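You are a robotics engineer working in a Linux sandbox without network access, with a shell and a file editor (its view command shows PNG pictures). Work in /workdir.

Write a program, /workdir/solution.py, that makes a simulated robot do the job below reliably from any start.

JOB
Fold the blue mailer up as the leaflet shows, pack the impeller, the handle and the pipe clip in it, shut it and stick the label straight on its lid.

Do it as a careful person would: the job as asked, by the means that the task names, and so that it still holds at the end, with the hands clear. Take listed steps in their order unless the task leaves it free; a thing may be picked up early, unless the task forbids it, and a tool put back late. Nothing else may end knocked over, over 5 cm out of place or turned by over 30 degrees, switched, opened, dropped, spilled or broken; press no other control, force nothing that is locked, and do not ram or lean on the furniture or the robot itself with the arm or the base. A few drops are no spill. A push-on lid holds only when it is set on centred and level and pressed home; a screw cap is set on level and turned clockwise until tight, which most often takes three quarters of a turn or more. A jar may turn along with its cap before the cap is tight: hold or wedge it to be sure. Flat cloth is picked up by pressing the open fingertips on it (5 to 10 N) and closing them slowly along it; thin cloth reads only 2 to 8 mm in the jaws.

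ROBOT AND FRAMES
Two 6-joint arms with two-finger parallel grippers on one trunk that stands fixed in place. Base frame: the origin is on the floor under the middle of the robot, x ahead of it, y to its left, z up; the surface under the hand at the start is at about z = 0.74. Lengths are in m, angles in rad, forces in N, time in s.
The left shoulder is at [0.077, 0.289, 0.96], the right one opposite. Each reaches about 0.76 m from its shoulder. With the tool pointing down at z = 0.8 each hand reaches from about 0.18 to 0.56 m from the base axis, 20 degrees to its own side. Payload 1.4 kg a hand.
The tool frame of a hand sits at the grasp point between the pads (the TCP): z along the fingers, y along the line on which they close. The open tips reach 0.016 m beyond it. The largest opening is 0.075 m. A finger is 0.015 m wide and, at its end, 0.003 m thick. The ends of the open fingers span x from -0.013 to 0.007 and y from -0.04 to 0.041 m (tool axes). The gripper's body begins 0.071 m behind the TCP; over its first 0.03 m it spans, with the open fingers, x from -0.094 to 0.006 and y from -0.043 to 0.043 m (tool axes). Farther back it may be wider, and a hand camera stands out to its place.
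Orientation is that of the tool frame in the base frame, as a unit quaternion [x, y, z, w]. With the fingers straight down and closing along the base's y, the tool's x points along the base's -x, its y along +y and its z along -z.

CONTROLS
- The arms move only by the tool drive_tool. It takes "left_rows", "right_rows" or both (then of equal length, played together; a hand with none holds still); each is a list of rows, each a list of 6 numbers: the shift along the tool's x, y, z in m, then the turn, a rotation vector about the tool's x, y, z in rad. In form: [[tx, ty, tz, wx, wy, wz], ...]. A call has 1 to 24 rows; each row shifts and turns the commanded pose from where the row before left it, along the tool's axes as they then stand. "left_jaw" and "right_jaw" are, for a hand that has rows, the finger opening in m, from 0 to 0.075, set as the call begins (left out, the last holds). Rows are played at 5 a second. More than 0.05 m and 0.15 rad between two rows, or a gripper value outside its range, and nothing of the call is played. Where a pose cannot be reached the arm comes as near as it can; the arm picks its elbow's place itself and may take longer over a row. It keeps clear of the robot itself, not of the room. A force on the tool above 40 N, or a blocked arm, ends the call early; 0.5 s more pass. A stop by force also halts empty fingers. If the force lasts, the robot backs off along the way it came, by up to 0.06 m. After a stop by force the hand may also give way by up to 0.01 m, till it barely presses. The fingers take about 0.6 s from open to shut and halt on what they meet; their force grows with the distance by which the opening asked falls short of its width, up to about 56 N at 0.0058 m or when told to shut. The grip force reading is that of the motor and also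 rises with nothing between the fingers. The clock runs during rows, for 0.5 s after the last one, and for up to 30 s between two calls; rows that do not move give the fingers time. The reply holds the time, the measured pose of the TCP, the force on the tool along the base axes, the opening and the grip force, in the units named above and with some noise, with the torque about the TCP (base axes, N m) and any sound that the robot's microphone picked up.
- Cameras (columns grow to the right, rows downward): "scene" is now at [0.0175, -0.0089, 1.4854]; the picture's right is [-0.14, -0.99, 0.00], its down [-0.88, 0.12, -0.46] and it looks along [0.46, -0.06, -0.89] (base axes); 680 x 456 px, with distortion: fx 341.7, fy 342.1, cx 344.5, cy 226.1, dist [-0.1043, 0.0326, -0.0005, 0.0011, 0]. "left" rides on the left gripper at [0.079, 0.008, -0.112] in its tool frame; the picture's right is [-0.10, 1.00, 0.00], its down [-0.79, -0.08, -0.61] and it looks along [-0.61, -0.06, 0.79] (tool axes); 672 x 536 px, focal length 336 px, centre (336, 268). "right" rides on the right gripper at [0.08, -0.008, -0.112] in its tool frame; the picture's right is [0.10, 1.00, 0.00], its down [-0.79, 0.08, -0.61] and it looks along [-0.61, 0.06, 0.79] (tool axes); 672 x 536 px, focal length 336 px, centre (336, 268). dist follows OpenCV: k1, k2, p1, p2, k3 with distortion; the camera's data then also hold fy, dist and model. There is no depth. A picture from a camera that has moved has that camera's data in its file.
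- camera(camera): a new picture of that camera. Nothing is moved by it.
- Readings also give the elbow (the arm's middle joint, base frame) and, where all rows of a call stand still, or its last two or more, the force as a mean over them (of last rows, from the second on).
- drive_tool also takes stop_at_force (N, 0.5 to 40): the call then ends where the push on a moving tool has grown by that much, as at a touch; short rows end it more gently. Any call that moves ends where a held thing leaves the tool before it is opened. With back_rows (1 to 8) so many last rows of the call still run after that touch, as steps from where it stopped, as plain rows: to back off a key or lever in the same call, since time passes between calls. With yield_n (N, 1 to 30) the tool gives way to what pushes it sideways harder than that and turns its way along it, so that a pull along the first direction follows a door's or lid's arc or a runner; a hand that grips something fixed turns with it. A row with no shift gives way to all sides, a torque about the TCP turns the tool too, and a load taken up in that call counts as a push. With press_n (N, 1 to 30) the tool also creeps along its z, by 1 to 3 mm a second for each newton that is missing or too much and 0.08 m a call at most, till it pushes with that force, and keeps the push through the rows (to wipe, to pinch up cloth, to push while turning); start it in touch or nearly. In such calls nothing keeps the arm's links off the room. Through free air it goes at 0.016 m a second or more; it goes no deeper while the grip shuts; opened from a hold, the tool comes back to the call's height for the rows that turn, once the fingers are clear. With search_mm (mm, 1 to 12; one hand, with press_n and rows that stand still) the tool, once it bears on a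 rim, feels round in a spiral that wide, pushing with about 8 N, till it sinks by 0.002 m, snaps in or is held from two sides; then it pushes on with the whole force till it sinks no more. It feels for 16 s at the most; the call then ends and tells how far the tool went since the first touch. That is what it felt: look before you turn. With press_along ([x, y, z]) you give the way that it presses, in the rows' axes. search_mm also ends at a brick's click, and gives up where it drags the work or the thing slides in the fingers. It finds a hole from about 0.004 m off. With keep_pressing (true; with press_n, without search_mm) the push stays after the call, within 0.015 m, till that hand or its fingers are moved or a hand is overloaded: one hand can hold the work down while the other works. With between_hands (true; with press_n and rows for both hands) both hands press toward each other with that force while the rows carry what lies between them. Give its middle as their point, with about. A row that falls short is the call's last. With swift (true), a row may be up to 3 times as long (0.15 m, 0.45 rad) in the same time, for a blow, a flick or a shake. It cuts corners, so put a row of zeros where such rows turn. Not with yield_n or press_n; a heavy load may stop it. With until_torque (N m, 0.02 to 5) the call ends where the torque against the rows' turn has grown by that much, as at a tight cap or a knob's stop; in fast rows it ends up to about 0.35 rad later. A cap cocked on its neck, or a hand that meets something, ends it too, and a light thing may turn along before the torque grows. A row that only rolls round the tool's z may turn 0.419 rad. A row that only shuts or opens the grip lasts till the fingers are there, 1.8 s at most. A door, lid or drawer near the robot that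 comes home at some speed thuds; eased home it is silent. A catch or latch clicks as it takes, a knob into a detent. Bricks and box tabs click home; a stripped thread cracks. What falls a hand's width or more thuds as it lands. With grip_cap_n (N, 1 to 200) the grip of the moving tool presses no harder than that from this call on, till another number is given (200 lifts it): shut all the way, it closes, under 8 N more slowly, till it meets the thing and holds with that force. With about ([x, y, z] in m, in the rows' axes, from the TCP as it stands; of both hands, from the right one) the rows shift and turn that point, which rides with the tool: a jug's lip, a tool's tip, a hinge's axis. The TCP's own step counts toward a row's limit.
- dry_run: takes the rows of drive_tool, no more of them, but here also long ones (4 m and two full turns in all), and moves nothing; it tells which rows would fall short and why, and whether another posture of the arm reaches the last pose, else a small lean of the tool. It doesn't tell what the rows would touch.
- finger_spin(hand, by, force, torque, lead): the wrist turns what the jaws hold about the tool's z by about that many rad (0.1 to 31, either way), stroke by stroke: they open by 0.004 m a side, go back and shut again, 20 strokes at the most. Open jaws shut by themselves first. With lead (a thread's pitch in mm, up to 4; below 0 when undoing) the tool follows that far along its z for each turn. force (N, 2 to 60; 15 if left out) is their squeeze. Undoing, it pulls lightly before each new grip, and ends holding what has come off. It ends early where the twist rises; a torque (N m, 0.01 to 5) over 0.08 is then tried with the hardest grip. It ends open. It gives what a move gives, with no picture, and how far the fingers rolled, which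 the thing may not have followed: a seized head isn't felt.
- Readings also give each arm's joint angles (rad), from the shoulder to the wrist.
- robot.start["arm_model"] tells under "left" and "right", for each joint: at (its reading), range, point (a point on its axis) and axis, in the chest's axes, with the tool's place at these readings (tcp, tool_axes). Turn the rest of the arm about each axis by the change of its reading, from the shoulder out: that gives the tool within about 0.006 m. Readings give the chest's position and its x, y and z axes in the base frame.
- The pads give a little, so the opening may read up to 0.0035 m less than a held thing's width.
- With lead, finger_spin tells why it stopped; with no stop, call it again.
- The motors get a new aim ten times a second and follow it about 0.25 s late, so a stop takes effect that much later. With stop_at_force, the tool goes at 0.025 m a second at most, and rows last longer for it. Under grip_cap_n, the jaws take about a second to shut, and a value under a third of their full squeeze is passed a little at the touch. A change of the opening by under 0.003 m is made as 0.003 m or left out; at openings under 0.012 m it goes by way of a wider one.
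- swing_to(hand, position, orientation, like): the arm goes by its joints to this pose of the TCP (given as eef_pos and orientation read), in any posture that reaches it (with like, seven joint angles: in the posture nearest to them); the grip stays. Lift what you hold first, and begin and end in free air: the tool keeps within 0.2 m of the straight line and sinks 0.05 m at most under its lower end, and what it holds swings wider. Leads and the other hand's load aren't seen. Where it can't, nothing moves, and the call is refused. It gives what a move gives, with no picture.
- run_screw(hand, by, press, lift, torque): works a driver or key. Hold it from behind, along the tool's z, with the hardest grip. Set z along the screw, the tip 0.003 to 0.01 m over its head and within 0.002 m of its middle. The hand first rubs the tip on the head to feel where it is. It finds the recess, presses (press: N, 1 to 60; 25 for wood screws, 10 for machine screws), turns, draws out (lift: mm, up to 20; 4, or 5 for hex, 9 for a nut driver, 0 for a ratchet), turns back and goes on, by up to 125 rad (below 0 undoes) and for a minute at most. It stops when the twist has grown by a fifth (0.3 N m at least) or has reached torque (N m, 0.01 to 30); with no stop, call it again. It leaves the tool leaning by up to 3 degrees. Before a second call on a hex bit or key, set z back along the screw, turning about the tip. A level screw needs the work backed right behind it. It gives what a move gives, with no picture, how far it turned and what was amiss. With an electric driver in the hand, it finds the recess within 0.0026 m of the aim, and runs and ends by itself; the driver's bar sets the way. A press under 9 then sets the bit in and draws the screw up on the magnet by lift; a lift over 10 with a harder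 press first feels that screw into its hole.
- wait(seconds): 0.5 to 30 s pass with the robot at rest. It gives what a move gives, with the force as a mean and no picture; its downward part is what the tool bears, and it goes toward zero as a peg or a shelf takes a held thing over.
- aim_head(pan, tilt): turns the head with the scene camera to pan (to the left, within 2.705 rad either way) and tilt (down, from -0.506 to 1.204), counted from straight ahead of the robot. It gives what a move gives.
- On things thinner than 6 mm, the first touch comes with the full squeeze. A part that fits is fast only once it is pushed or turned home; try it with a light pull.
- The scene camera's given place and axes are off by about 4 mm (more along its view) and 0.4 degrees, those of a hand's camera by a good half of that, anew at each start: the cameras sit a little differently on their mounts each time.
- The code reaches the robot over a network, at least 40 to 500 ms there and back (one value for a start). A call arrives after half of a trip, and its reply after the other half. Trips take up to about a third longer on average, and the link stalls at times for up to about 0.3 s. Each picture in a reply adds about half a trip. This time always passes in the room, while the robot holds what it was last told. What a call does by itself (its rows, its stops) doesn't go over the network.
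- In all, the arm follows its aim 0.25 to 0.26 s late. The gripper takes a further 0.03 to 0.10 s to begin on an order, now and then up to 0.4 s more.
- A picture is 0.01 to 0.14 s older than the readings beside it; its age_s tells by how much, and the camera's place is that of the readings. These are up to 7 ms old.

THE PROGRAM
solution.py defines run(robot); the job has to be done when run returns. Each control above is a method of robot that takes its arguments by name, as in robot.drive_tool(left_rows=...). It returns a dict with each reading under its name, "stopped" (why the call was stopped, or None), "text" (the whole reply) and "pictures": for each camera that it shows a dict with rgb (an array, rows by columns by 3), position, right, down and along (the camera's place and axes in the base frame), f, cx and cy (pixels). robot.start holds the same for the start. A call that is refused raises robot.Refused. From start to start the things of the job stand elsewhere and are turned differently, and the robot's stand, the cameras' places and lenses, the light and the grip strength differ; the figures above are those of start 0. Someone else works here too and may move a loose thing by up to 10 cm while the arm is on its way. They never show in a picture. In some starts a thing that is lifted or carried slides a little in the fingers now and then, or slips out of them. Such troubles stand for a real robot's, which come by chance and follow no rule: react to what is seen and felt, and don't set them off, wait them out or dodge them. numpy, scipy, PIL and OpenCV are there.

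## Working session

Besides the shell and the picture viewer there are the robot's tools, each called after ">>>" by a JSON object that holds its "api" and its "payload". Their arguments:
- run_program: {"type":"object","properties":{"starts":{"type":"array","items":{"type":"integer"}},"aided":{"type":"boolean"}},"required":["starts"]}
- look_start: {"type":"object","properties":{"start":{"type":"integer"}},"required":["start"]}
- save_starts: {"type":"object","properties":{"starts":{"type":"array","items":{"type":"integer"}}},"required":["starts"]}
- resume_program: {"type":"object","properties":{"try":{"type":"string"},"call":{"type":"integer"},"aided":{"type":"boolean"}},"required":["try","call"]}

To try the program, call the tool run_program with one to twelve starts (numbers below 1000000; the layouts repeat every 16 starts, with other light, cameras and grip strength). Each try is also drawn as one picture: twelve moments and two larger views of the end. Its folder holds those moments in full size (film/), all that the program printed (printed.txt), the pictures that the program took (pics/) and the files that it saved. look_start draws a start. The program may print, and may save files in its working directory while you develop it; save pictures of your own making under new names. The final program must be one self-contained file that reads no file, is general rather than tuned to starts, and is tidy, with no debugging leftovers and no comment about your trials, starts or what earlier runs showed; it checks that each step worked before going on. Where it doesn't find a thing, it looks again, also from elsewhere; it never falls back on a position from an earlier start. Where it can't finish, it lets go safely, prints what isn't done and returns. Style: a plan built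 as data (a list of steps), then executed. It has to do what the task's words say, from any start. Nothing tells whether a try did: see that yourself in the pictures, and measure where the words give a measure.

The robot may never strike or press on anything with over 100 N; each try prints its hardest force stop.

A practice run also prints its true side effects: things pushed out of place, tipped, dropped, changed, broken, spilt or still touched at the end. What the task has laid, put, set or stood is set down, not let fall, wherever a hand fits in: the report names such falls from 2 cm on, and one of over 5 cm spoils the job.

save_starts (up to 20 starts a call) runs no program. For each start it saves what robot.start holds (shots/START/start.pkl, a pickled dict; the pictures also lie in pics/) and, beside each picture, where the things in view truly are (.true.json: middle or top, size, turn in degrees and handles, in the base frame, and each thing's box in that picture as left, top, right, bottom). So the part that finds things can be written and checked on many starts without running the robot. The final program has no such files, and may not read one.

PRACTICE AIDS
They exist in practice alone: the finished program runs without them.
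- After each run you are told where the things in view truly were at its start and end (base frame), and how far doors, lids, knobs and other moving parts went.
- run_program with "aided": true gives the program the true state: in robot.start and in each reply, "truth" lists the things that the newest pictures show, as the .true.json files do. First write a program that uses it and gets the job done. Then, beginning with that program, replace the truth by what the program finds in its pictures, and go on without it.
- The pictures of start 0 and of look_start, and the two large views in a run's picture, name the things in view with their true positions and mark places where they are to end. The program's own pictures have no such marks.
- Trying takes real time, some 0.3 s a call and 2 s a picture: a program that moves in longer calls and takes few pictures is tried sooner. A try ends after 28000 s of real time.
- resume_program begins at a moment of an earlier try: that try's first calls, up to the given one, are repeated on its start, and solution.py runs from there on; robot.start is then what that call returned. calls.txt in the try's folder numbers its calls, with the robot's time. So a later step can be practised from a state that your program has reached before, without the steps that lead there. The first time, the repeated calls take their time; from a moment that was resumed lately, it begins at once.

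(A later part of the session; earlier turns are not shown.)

```bash
cd /workdir/src; ls; cat i_label.py
```

```text
a_geom.py
b_arm.py
c_model.py
d_track.py
d_xfind.py
e_rig.py
f_fold.py
g_parts.py
g_shove.py
h_shut.py
i_label.py
j_plan.py
lg.sh
log.txt
mk.py
mock.py
rect.py
sh.py
strip.py
x
z_dev.py


# ---------------------------------------------------------------- the label

LIP = 30.3
LABEL_HOME = pose(np.array([-42.5, -17, LID_TOP]) * MM)
FAR_EDGE = np.array([LABEL_LONG * MM, 0, 0])


class Pinch:
    """The right hand's hold on a front corner of the label: which corner, and how the hand comes to it."""

    def __init__(self, corner, skew, flip, rise):
        self.corner, self.rise = corner, rise
        self.reach = min(18, 24 * cos(rise))
        self.jaw = min(75, 2 * (self.reach * sin(rise) + 15) / cos(rise))
        self.on_lip = pose((-self.reach * MM, corner * 42 * MM, 0), about("z", skew) @ about("y", 90) @ about("z", 90 * flip))

    def place(self, label, rise, back=0):
        """The fingertips' pose with the label's lip bent up by rise degrees."""
        return label @ pose((LIP * MM, 0, 0), about("y", rise)) @ self.on_lip @ pose((0, 0, -back * MM))

    def peel(self, label):
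        """The way that prises the corner up and draws the label off sideways."""
        hinge = np.array([0, self.corner * 30 * MM, 0])
        return [self.place(label @ pose(np.array([0, -self.corner * inward, up]) * MM)
                           @ pivot(hinge, (self.corner * roll * DEG, 0, 0)), self.rise)
                for inward, up, roll in ((0, 2, 20), (6, 20, 20), (15, 45, 10), (20, 80, 0))]

    def hull(self, tip):
        """Corners round the held label, however it droops."""
        lip = tip @ inverse(self.on_lip)
        corners = np.c_[oblong(-LIP - 5, LABEL_LONG - LIP + 5, LABEL_WIDE / 2 + 8), np.zeros(4)] * MM
        return np.vstack([carry(lip @ pose(axes=about("y", bend)), corners) for bend in (-25, 25)])

    def lay(self, home, slope, rise, up=0):
        """The fingertips' pose with the label's far edge at its place, and the label sloping up from it."""
        return self.place(raised(home, up) @ pivot(FAR_EDGE, (0, slope * DEG, 0)), rise - slope)


def plan_pinch(rig, home):
    """The pinch, and the lip's rise on the lid, that leave the right arm most room at both ends."""
    label, options = rig.label.pose, []
    for corner, skew, flip in product((1, -1), (0, -15, 15, -30, 30, -45), (-1, 1)):
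        ends = [[], []]
        for rise in (30, 45, 60):
            pinch = Pinch(corner, skew, flip, rise)
            path = [pinch.place(label, rise, 25), pinch.place(label, rise), *pinch.peel(label)]
            room = rig.room("right", path, pinch.jaw, partial(to_feeder, rig))[-1]
            ends[0].append((min(room, 0.012) - rise * 1e-4, rise, pinch))
            path = [pinch.lay(home, rise, rise, 40), pinch.lay(home, 16, rise), pinch.lay(home, 16, rise) @ pose((0, 0, -0.045))]
            ends[1].append((min(rig.room("right", path, 14)[-1], 0.012) - rise * 1e-4, rise))
        (first, _, pinch), (second, rise) = max(ends[0]), max(ends[1])
        options.append((min(first, second) - abs(skew) * 5e-5 - 0.001 * (corner < 0), len(options), pinch, rise))
    room, _, pinch, rise = max(options)
    if room < -0.012:
        raise Trouble("the right hand can't reach the label")
    rig.show(f"pinch {room*1e3:.1f} corner {pinch.corner} rise {pinch.rise} {rise} z {pinch.on_lip[:3,2]*10} x {pinch.on_lip[:3,0]*10}")
    pinch.last_rise = rise
    return pinch


def on_feeder(rig, hand, doubt):
    """Whether the hand's camera shows the label on its feeder, about so many mm from where it was last seen."""
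    found, share = fit_sheet(rig.picture(hand), rig.label.pose, LABEL, np.multiply(doubt, (1, 1, 0.8, 0.3, 0.3, 0.4)))
    rig.show(f"  label {share:.2f} {(inverse(rig.label.pose)@found)[:3,3]*1e3} {turn_of(inverse(rig.label.pose)@found)/DEG}")
    if share > 0.55:
        rig.label.pose = found
    return share > 0.55


def see_label(rig, hand, doubt):
    if not on_feeder(rig, hand, doubt):
        raise Trouble("the label isn't where it was")
    return rig.label.pose


def label_miss(rig, hand, slope):
    """How the label's far edge lies off its place on the lid, as a level move in the base frame or None, and its slope."""
    view = rig.picture(hand)
    rig.mailer.fit(view)
    meant = rig.mailer.frame @ LABEL_HOME @ pose(FAR_EDGE)
    tilted = meant @ pose(axes=about("y", slope))
    found, share = fit_sheet(view, tilted, oblong(-LABEL_LONG, 0, LABEL_WIDE / 2), (7, 7, 2, 4, 1 + slope / 5, 4))
    across = found[:3, 1]
    level = pose((*found[:2, 3], meant[2, 3]), turn(UP * np.arctan2(-across[0], across[1])))
    rig.show(f"  miss {share:.2f} {(inverse(meant)@found)[:3,3]*1e3} {turn_of(inverse(meant)@level)[2]/DEG:.1f} {turn_of(inverse(meant)@found)/DEG} {rig.lab()}")
    return level @ inverse(meant) if share > 0.4 else None, -np.arcsin(found[2, 0]) / DEG


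def take_label(rig):
    """Pinch a corner of the label's lip and peel the label off its feeder."""
    hand, arm = "right", rig.arms["right"]
    if rig.pinch or "lid" in rig.mailer.laden:
        return
    step_back(rig)
    fetch(rig)
    find_label(rig)
    pinch, label = plan_pinch(rig, rig.mailer.frame @ LABEL_HOME), rig.label.pose
    rig.travel(hand, pinch.peel(label)[-1], jaw=pinch.jaw)
    label = see_label(rig, hand, 12)
    rig.move(hand, [raised(pinch.place(label, pinch.rise, 25), 25), pinch.place(label, pinch.rise, 25)], step=12, settle=1)
    label = see_label(rig, hand, 4)
    rig.move(hand, pinch.place(label, pinch.rise), step=6, settle=2)
    rig.call("camera", camera=hand); rig.show(f"at {carry(inverse(label),arm.tip[:3,3])*1e3} meant {carry(inverse(label),arm.goal[:3,3])*1e3}")
    rig.move(hand, arm.goal, jaw=0, rest=6)
    rig.call("camera", camera=hand); rig.show(f"shut {carry(inverse(label),arm.tip[:3,3])*1e3} {rig.lab()}", hand)
    path = pinch.peel(label)
    for target, pull in zip(path, (3, 3, 1, 0)):
        rig.move(hand, target, step=4, swing=4, force=pull * UP, loaded=True)
        rig.call("camera", camera=hand); rig.show(f"peel {(arm.tip-target)[:3,3]*1e3} {rig.lab()}", hand)
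    if on_feeder(rig, hand, 5):
        raise Trouble("the label has stayed on its feeder")
    rig.pinch = pinch


def lay_label(rig):
    """Set the label's far edge on the lid, trim its place under the other hand's camera, and lay it down."""
    hand, other, arm, pinch = "right", "left", rig.arms["right"], rig.pinch

    def watch():
        before = rig.mailer.frame
        for camera in (other, hand):
            rig.look(camera, pinch.hull(arm.tip))
        rig.show(f"  watch {off_by(before, rig.mailer.frame)} {rig.odd}")
        if np.any(np.greater(off_by(before, rig.mailer.frame), (15, 6))):
            raise Trouble("the mailer has been moved")

    if not pinch:
        return
    rise = pinch.last_rise
    rig.travel(hand, pinch.lay(rig.mailer.frame @ LABEL_HOME, rise + 12, rise, 45), loaded=True)
    rig.travel(other, rig.at(48, 64, LID_TOP + 150, aim(other, 95, 25)), jaw=0)
    watch()
    home = rig.mailer.frame @ LABEL_HOME
    rig.move(hand, [pinch.lay(home, rise + 12, rise, 8), pinch.lay(home, 30, rise, 2)], step=10, settle=1, loaded=True)
    watch()
    rig.move(other, rig.at(24, 28, LID_TOP + 60, aim(other, 95, 25)))
    for _ in range(4):
        miss, _ = label_miss(rig, other, 28)
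        if miss is None or np.all(np.less(off_by(miss @ home, home), (2, 1))):
            break
        home = inverse(miss) @ pose((arm.tip - arm.goal)[:3, 3] * (1, 1, 0)) @ home
        rig.move(hand, pinch.lay(home, 30, rise, 2), step=4, swing=2, settle=2, loaded=True)
    rig.move(hand, [pinch.lay(home, slope, rise) for slope in (23, 16)], step=3, settle=1, loaded=True)
    rig.show("low")
    hold(rig, other, 28, -20 + pinch.corner * 25, (95, 25, 0), 12, LID_TOP, over=30)
    rig.pinch = None
    rig.mailer.laden.add("lid")
    rig.move(hand, pose(arm.tip[:3, 3], arm.goal[:3, :3]), jaw=12, rest=4)
    rig.move(hand, [arm.goal @ pose((0, 0, -back * MM)) for back in (15, 45)], step=4, force=[-3 * arm.goal[:3, 2], (0, 0, 0)])
    rig.call("camera", camera=hand); rig.show(f"out {rig.lab()}", hand, other)
    let_go(rig, other, 60)
    park(rig, other)
    park(rig, hand)


def press_label(rig):
    """Dab the label down all over with the open fingertips, from the far edge to the lip, and the lid with it."""
    hand = "left"

    def inspect():
        rig.travel(hand, rig.at(0, 15, LID_TOP + 70, aim(hand, 95, 25)), jaw=75)
        rig.mailer.shaken(3, 1.5)
        miss, slope = label_miss(rig, hand, 0)
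        if miss is None:
            raise Trouble("the label doesn't show on the lid")
        return inverse(rig.mailer.frame) @ miss @ rig.mailer.frame @ LABEL_HOME, slope

    def dab(x, y, up):
        return rig.mailer.frame @ label @ pose(np.array([x, y, up]) * MM, aim(hand, 30, 20))

    rig.check_place()
    label, slope = inspect()
    for spots in (list(product((76, 45, 15), (20, 0, -20))), [(15, 10)], [(30, 10)]):
        rig.move(hand, dab(*spots[0], 50), jaw=38, settle=1)
        rig.mailer.fit(rig.picture(hand))
        for x, y in spots:
            rig.move(hand, dab(x, y, 14), step=12, settle=1)
            rig.move(hand, [dab(x, y, 2), dab(x, y, 0), dab(x, y, 0)], step=4, force=np.outer((0, 4, 8), -UP), rest=4)
            rig.move(hand, [dab(x, y, up) for up in (0, 0, 0, 3, 14)], step=4, force=np.outer((5, 2, 0, 0, 0), -UP))
            rig.call("camera", camera=hand); rig.show(f"dab", hand)
        rig.move(hand, dab(x, y, 45))
        label, slope = inspect()
        if slope < 0.5:
            break
    park(rig, hand)
    if np.any(np.greater(off_by(label, LABEL_HOME), (15, 5))):
        raise Trouble("the label doesn't lie straight on the lid")
    if slope > 3:
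        raise Trouble("the lid doesn't stay down")
```

```bash
cd /workdir/src; cat e_rig.py; cat b_arm.py
```

```text
# ---------------------------------------------------------------- the robot

class Rig:
    """The robot's controls in terms of true fingertip poses, and what is known of the scene."""

    def __init__(self, robot):
        self.robot = robot
        self.arms = {hand: Arm(hand, robot.start) for hand in HANDS}
        self.mailer = Tracker(self.arms)
        self.parts, self.label = make_parts(), make_label()
        self.clicks = 0
        self.home = self.taken_from = self.pinch = None

    def call(self, control, **arguments):
        try:
            reply = getattr(self.robot, control)(**arguments)
        except self.robot.Refused as refusal:
            raise Trouble(f"{control} was refused: {refusal}") from None
        self.clicks += sum(line.count("click") for line in reply["text"].split("\n") if line.startswith("heard"))
        if "left_joint angles" in reply:
            for arm in self.arms.values():
                arm.read(reply)
            self.mailer.follow_holder()
        return reply

    def wait(self, seconds):
        self.call("wait", seconds=float(seconds))

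    @property
    def free_hands(self):
        return ("left",) if self.pinch else HANDS

    def picture(self, camera, *hulls):
        view = View(camera, self.call("camera", camera=camera)["pictures"][camera])
        self.mailer.prepare(view, *hulls)
        return view

    def look(self, camera, *hulls):
        """Fit the mailer to a new picture, but for the hulls. Where that surprises, make sure that nobody has moved it."""
        mailer, view = self.mailer, self.picture(camera, *hulls)
        kept, frame = (mailer.x.copy(), mailer.cov.copy()), mailer.frame
        centre = carry(inverse(view.pose), frame[:3, 3])
        _, match = mailer.update(view)
        jump = np.linalg.norm(carry(view.pose, centre) - mailer.frame[:3, 3])
        self.odd=(jump,mailer.agreement(view),match.sum(),len(match))
        if not mailer.holder and (jump > 0.012 or mailer.agreement(view) < 0.87 or match.sum() < 0.55 * len(match)):
            mailer.x, mailer.cov = kept
            self.check_place(*hulls)
            mailer.update(view)
            if mailer.agreement(view) < 0.65:
                raise Trouble("the mailer isn't where it should be")

    def check_place(self, *hulls):
        """See with the head's camera whether the mailer still stands where it should."""
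        mailer, view = self.mailer, self.picture("scene", *hulls)
        kept, frame, before = (mailer.x.copy(), mailer.cov.copy()), mailer.frame, mailer.overlap(view)[0]
        mailer.search_near(view)
        shift, turned = off_by(frame, mailer.frame)
        self.show(f"  check {shift:.0f} {turned:.0f} {before:.0f} {mailer.overlap(view)[0]:.0f} {mailer.agreement(view):.2f}")
        if (shift < 10 and turned < 4) or mailer.overlap(view)[0] < max(before, 20) + 60:
            mailer.x, mailer.cov = kept
            mailer.place_camera(view)
        elif shift > 20:
            raise Trouble("the mailer has been moved")

    def find_again(self, *bounds):
        if self.mailer.search_near(self.picture("scene"), *bounds) < 0.8:
            raise Trouble("the mailer isn't where it should be")

    def measure(self, name, likely, low, high, *cameras):
        """A crease's angle in degrees, from the first of the cameras that sees its panel well."""
        self.mailer.expect(name, likely, 10)
        for camera in cameras:
            if self.mailer.find(self.picture(camera), name, low, high) >= 8 and self.mailer.doubt(name) < 2:
                return self.mailer.angle(name)
        return None

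    def is_home(self, mm, degrees):
        """Whether the mailer stands that near the place to which it was last taken."""
        x, y, yaw = self.home
        return np.all(np.less(off_by(self.mailer.frame, pose((x, y, TABLE), about("z", yaw))), (mm, degrees)))

    def spot(self, hand, x, y, z, *attitude):
        """A pose in the mailer's frame, with y counted toward the hand's own side."""
        return self.at(x, SIGN[hand] * y, z, aim(hand, *attitude))

    def at(self, x, y, z, axes):
        """A pose given in the mailer's frame, in millimetres."""
        return self.mailer.frame @ pose(np.array([x, y, z]) * MM, axes)

    def along(self, x, y, z):
        return self.mailer.frame[:3, :3] @ np.array([x, y, z], float)

    def where(self, hand):
        """The fingertips in the mailer's frame, in millimetres."""
        return carry(inverse(self.mailer.frame), self.arms[hand].tip[:3, 3]) / MM

    def room(self, hand, path, jaw, *obstacles):
        """How much room (m) the arm has along a path, to its joints' ends, the robot and the obstacles.

        Each obstacle gives its distances from points while the hand is at the k-th pose.
        Returns the least room up to each pose."""
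        arm, other, q, least, out = self.arms[hand], self.arms[OTHER[hand]], None, 0.03, []
        theirs, their_radii = other.balls(other.wanted, other.jaw)
        for k, target in enumerate(path):
            q = arm.posture(target, q)
            if q is None:
                break
            middles, radii = arm.balls(q, jaw * MM)
            plinth = np.linalg.norm(np.maximum(middles[:, ::2] - PLINTH, 0), axis=1) - 0.012
            gaps = [plinth, (cdist(middles, theirs) - their_radii).min(1) - 0.012, middles[:, 2] - TABLE + 0.01]
            gaps += [obstacle(middles, k) for obstacle in obstacles]
            least = min(least, np.min(gaps - radii), np.abs(arm.limits.T - q).min() / 10 - 0.006)
            out.append(least)
            if least < 0:
                break
        return np.array(out + [-1] * (len(path) - len(out)))

    def travel(self, hand, target, **options):
        """Go to a pose by the joints."""
        arm = self.arms[hand]
        q = arm.posture(target)
        if q is None:
            raise Trouble(f"the {hand} hand can't reach {np.round(target[:3, 3], 3).tolist()}")
        steps = np.linspace(arm.wanted, q, 2 + int(np.abs(q - arm.wanted).max() / 0.1))[1:]
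        self.move(hand, [arm.chain(k + arm.offset)[0] @ TIP for k in steps], step=60, swing=12, **options)

    def play(self, commands, rest, options):
        """Send joint commands to the arms as rows, followed by rest rows that stand still."""
        rows = {hand: [] for hand in commands}
        for k in range(max(map(len, commands.values())) + rest):
            ends = {hand: (self.arms[hand].sent, qs[min(k, len(qs) - 1)]) for hand, qs in commands.items()}
            steps = [self.arms[hand].step(*ends[hand]) for hand in ends]
            n = 1 + int(max(max(np.linalg.norm(s[:3]) / 0.045, np.linalg.norm(s[3:]) / 0.135) for s in steps))
            for hand, (a, b) in ends.items():
                qs = np.linspace(a, b, n + 1)
                rows[hand] += [self.arms[hand].step(*pair).tolist() for pair in zip(qs, qs[1:])]
                self.arms[hand].sent = b
        for k in range(0, len(rows[hand]), 24):
            reply = self.call("drive_tool", **{hand + "_rows": rows[hand][k:k + 24] for hand in rows}, **options)
            if reply["stopped"]:
                for hand in rows:
                    self.arms[hand].resync()
                if len(rows) == 1:
                    idle = self.arms[OTHER[hand]]
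                    kept, idle.sent = idle.sent, idle.q.copy()
                    self.play({idle.hand: [kept]}, 1, {})
                kind = Slipped if "left the tool" in reply["text"] else Trouble
                raise kind(f"the move was cut short: {reply['stopped']}")
            if "out of reach" in reply["text"]:
                for hand in rows:
                    self.rebase(hand)
                short = max(map(float, re.findall(r"short by ([\d.]+) m", reply["text"])), default=0)
                if short > 0.015 or k + 24 < len(rows[hand]):
                    raise Trouble("a pose is out of reach")

    def rebase(self, hand):
        """Give the arm its command anew as a pose, so that no error of the rows before lives on."""
        arm = self.arms[hand]
        arm.resync()
        tool = arm.chain(arm.q)[0]
        with suppress(Trouble):
            self.call("swing_to", hand=hand, position=tool[:3, 3].tolist(), like=np.insert(arm.q, 2, 0).tolist(),
                      orientation=Rotation.from_matrix(tool[:3, :3]).as_quat().tolist())

    def move(self, hand, targets, force=(0, 0, 0), step=25, swing=6, jaw=None, settle=0, rest=2, contact=TIP,
             loaded=False, **options):
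        """Take the fingertips through the targets, step mm and swing degrees a row.

        force is the push of the fingertips (one, or one for each target); settle is how often a
        remaining miss is corrected. Unless the hand is loaded, card that leaves the fingers is no trouble."""
        arm = self.arms[hand]
        targets = targets if isinstance(targets, list) else [targets]
        path, forces = [arm.goal], []
        for target, push in zip(targets, np.broadcast_to(force, (len(targets), 3))):
            piece = between(path[-1], target, step * MM, swing * DEG)
            path += piece
            forces += [push] * len(piece)
        if jaw is not None:
            options[hand + "_jaw"] = jaw * MM
        before, path = arm.q, path[1:]
        for again in (True, True, True, False):
            try:
                self.play({hand: arm.commands(path, forces, contact)}, rest, options)
                break
            except Slipped:
                if loaded or not again:
                    raise
                k = np.argmin([np.linalg.norm((place - arm.tip)[:3, 3]) for place in path])
                path, forces = path[k:], forces[k:]
        if settle and not np.any(force) and arm.has_strayed():
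            self.show(f"  strayed {hand} {(arm.sent-arm.load-arm.q)*1e3} {(arm.tip-path[-1])[:3,3]*1e3}")
            self.rebase(hand)
            before = arm.q
            self.play({hand: arm.commands(path[-1:], forces[-1:])}, 1, {})
        for _ in range(settle):
            if np.linalg.norm((arm.tip - path[-1])[:3, 3]) < 0.9 * MM:
                break
            arm.learn(before)
            before = arm.q
            self.play({hand: arm.commands(path[-1:], forces[-1:])}, 1, {})


# ---------------------------------------------------------------- arms

JOINTS = [0, 1, 3, 4, 5, 6]
CHEST = np.array([0, 0, 0.96])
TIP = pose((0.002, 0, 0.016))
PALM = pose((0.006, 0, -0.068))
STIFFNESS = np.array([80, 80, 80, 10, 10, 10.0])
LAG_UP = np.array([5.7, 15, 12, 8, 9.5, 11.5]) * 1e-3
LAG_DOWN = np.array([-5.7, -21, -14, -13, -10.5, -10.5]) * 1e-3
MOST_GIVE = 0.135
STRAIGHT_ELBOW = 0.3
LEVER = np.array([0.35, 0.4, 0.4, 0.24, 0.18, 0.05])
FINGER = ((0.017, (-0.004, 0.008), (0, 0.004)), (-0.055, (-0.094, 0.009), (0, 0.025)))
HAND = np.array([(x, y, -0.078, 0.013) for x in (-0.083, -0.057, -0.031, -0.005) for y in (-0.032, 0, 0.032)]
                + [(-0.044, 0, -0.115, 0.032), (0.085, 0, -0.122, 0.033), (0.03, 0, -0.125, 0.015)])
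ELBOW = np.array([(x, y, z) for x, y in ((-0.035, 0), (0.05, -0.09), (0.1, -0.07), (0.06, 0.02)) for z in (-0.048, 0.048)])
PLINTH = np.array([0.16, 0.848])


class Arm:
    """Kinematics of one arm, and the commands that make up for its soft, rubbing joints."""

    def __init__(self, hand, start):
        model = start["arm_model"][hand]
        self.hand = hand
        self.home = np.array(model["at"])[JOINTS]
        self.limits = np.array(model["range"])[JOINTS]
        self.limits[2, 0] = STRAIGHT_ELBOW
        self.points = np.array(model["point"])[JOINTS] + CHEST
        self.axes = np.array(model["axis"])[JOINTS]
        self.axes /= np.linalg.norm(self.axes, axis=1)[:, None]
        u, _, v = np.linalg.svd(np.array(model["tool_axes"]).T)
        self.tool = pose(np.array(model["tcp"]) + CHEST, u @ v)
        self.offset = np.zeros(6)
        self.lag_up, self.lag_down = LAG_UP.copy(), LAG_DOWN.copy()
        self.read(start)
        self.resync()

    def resync(self):
        self.sent, self.wanted = self.q.copy(), self.q.copy()
        self.way, self.load = np.zeros(6), np.zeros(6)

    def chain(self, q):
        """The TCP's pose, and a point and the axis of each joint."""
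        m, points, axes = np.eye(4), [], []
        for point, axis, angle in zip(self.points, self.axes, q - self.home):
            points.append(carry(m, point))
            axes.append(m[:3, :3] @ axis)
            m = m @ pivot(point, axis * angle)
        return m @ self.tool, np.array(points), np.array(axes)

    def jacobian(self, q, at=np.eye(4)):
        m, points, axes = self.chain(q)
        m = m @ at
        return m, np.vstack([np.cross(axes, m[:3, 3] - points).T, axes.T])

    def read(self, reply):
        q = np.array(reply[self.hand + "_joint angles"])[JOINTS]
        m, jac = self.jacobian(q)
        miss = reply[self.hand + "_eef_pos"] - m[:3, 3]
        self.q = q + jac[:3].T @ np.linalg.solve(jac[:3] @ jac[:3].T + 0.03 * np.eye(3), miss)
        self.force = np.array(reply[self.hand + "_force"])
        self.jaw = reply[self.hand + "_gripper_width"]
        self.squeeze = reply[self.hand + "_grasp_force"]

    @property
    def tip(self):
        """Where the fingertips truly are."""
        return self.chain(self.q + self.offset)[0] @ TIP

    @property
    def goal(self):
        """Where the fingertips were last meant to be."""
        return self.chain(self.wanted + self.offset)[0] @ TIP

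    def solve(self, target, q):
        """Joint readings near q that put the fingertips at target, or None. At a joint's end the tool leans a little."""
        low, high = (self.limits + [0.06, -0.06]).T
        for k in range(50):
            weight = np.repeat([1, 0.2 if k < 12 else 0.015], 3)
            m, jac = self.jacobian(q + self.offset, TIP)
            miss = np.r_[target[:3, 3] - m[:3, 3], turn_of(target[:3, :3] @ m[:3, :3].T)]
            if np.linalg.norm(weight * miss) < 3e-5 and k < 12:
                return q
            jac, free = weight[:, None] * jac, np.ones(6)
            for _ in range(2):
                step = np.linalg.solve((jac * free).T @ (jac * free) + 1e-5 * np.eye(6), (jac * free).T @ (weight * miss))
                free *= ~(((q <= low) & (step < 0)) | ((q >= high) & (step > 0)))
            if k > 12 and np.abs(step).max() < 1e-3:
                break
            q = np.clip(q + step * min(1, 0.4 / np.abs(step).max()), low, high)
        return q if np.linalg.norm(miss[:3]) < 1.5 * MM and np.linalg.norm(miss[3:]) < 16 * DEG else None

    def posture(self, target, q=None):
        """Joint readings that put the fingertips exactly at target, found from q or else from scratch, or None."""
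        out = target[:3, 3] - self.points[0]
        guesses = [(-SIGN[self.hand] * np.arctan2(out[1], out[0]), 0.5, 1.5, 1.0, 1.57, roll) for roll in (0, 1.4, -1.4)]
        weight = np.repeat([1, 0.2], 3)
        for q in np.array(guesses if q is None else [q]):
            last = np.inf
            for k in range(25):
                m, jac = self.jacobian(q + self.offset, TIP)
                miss, jac = weight * np.r_[(target - m)[:3, 3], turn_of(target @ inverse(m))], weight[:, None] * jac
                if np.linalg.norm(miss) < 3e-4:
                    return q
                if k > 4 and np.linalg.norm(miss) > 0.9 * last:
                    break
                step, last = np.linalg.solve(jac.T @ jac + 1e-4 * np.eye(6), jac.T @ miss), np.linalg.norm(miss)
                q = np.clip(q + step * min(1, 0.6 / np.abs(step).max()), *(self.limits + [0.06, -0.06]).T)
        return None

    def commands(self, path, forces, contact=TIP):
        """Joint commands that take the fingertips along the path while the hand pushes with the given forces."""
        q, way, out = self.wanted, self.way, []
        for target, force in zip(path, forces):
            before, q = q, self.solve(target, q)
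            if q is None:
                raise Trouble(f"the {self.hand} hand can't reach {np.round(target[:3, 3], 3).tolist()}")
            way = np.where(np.abs(q - before) > 4e-4, np.sign(q - before), way)
            lag = (self.lag_up * (1 + way) + self.lag_down * (1 - way)) / 2
            jac = self.jacobian(q, contact)[1][:3]
            load = jac.T @ force / STIFFNESS
            load /= max(1, np.linalg.norm(jac @ load) / MOST_GIVE)
            out.append(np.clip(q + lag + load, *(self.limits + [0.02, -0.02]).T))
        self.wanted, self.way, self.load = q, way, load
        return out

    def learn(self, before):
        """Note how far each joint trailed, and turn back those that ran too far."""
        lag, miss = self.sent - self.load - self.q, self.wanted - self.q
        slid = (miss * self.way > 0) | ((self.q - before) * self.way > 0.0015)
        up = np.clip(lag, LAG_UP - 0.012, LAG_UP + 0.015)
        down = np.clip(lag, LAG_DOWN - 0.015, LAG_DOWN + 0.012)
        self.lag_up = np.where(slid & (self.way > 0), up, self.lag_up)
        self.lag_down = np.where(slid & (self.way < 0), down, self.lag_down)
        self.way = np.where(np.abs(miss) * LEVER > 0.0004, np.sign(miss), self.way)

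    def has_strayed(self):
        """Whether the joints rest farther from their command than friction explains."""
        lag = self.sent - self.load - self.q
        return np.maximum(lag - LAG_UP, LAG_DOWN - lag).max() > 0.022

    def spring(self, q, miss):
        """The push of fingertips that are kept off their aim by miss."""
        jac = self.jacobian(q, TIP)[1][:3]
        return np.linalg.solve(jac @ (jac / STIFFNESS).T, miss)

    def shortfall(self):
        """By how much the fingertips push harder than was allowed for."""
        return self.spring(self.q, (self.goal - self.tip)[:3, 3])

    def step(self, a, b):
        m = inverse(self.chain(a)[0]) @ self.chain(b)[0]
        return np.r_[m[:3, 3], turn_of(m)]

    def balls(self, q, jaw):
        """Middles and radii of balls that stand for the arm and the hand, but for the fingertips."""
        m, points, axes = self.chain(q + self.offset)
        fingers = [(0.004 - k * 1.25 * d, s * (jaw / 2 + 0.2 * d), 0.016 - d, 0.003 + 0.07 * d)
                   for d in (0.025, 0.04, 0.055, 0.07) for k in (0, 0.33, 0.67, 1) for s in (1, -1)]
        hand = np.vstack([fingers, HAND])
        links = [np.linspace(a, b, n) for a, b, n in zip(points[1:], points[2:], (6, 8, 3, 3))]
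        links = np.vstack(links + [points[k] + np.outer((1, -1), axes[k]) * 0.027 for k in (3, 4)])
        return np.vstack([carry(m, hand[:, :3]), links]), np.r_[hand[:, 3], np.full(len(links), 0.037)]

    def hulls(self):
        """Corner points of the convex parts of the hand and the arm."""
        m, points, axes = self.chain(self.q + self.offset)
        parts = [[(x, s * (self.jaw / 2 + y), z) for z, xs, ys in FINGER for x in xs for y in ys] for s in (1, -1)]
        half = max(0.046, self.jaw / 2 + 0.026)
        parts.append([(x, y, z) for x in (-0.094, 0.01) for y in (-half, half) for z in (-0.1, -0.053)])
        parts = [carry(m, np.array(part)) for part in parts]
        ball = np.array([(x, y, z) for x in (-1, 1) for y in (-1, 1) for z in (-1, 1)]) * 0.033
        ends = [carry(m, np.array([-0.044, 0, -0.1])), *points[:0:-1]]
        parts += [np.vstack([a + ball, b + ball]) for a, b in zip(ends, ends[1:])]
        along = (points[3] - points[2]) / np.linalg.norm(points[3] - points[2])
        parts.append(np.vstack([points[2] + ELBOW @ [along, np.cross(axes[2], along), axes[2]], points[3] + ball]))
        lens = carry(m, np.array([0.085, 0, -0.12]))
        return parts, np.vstack([lens + 0.7 * ball, ends[0] + 0.5 * ball])
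```

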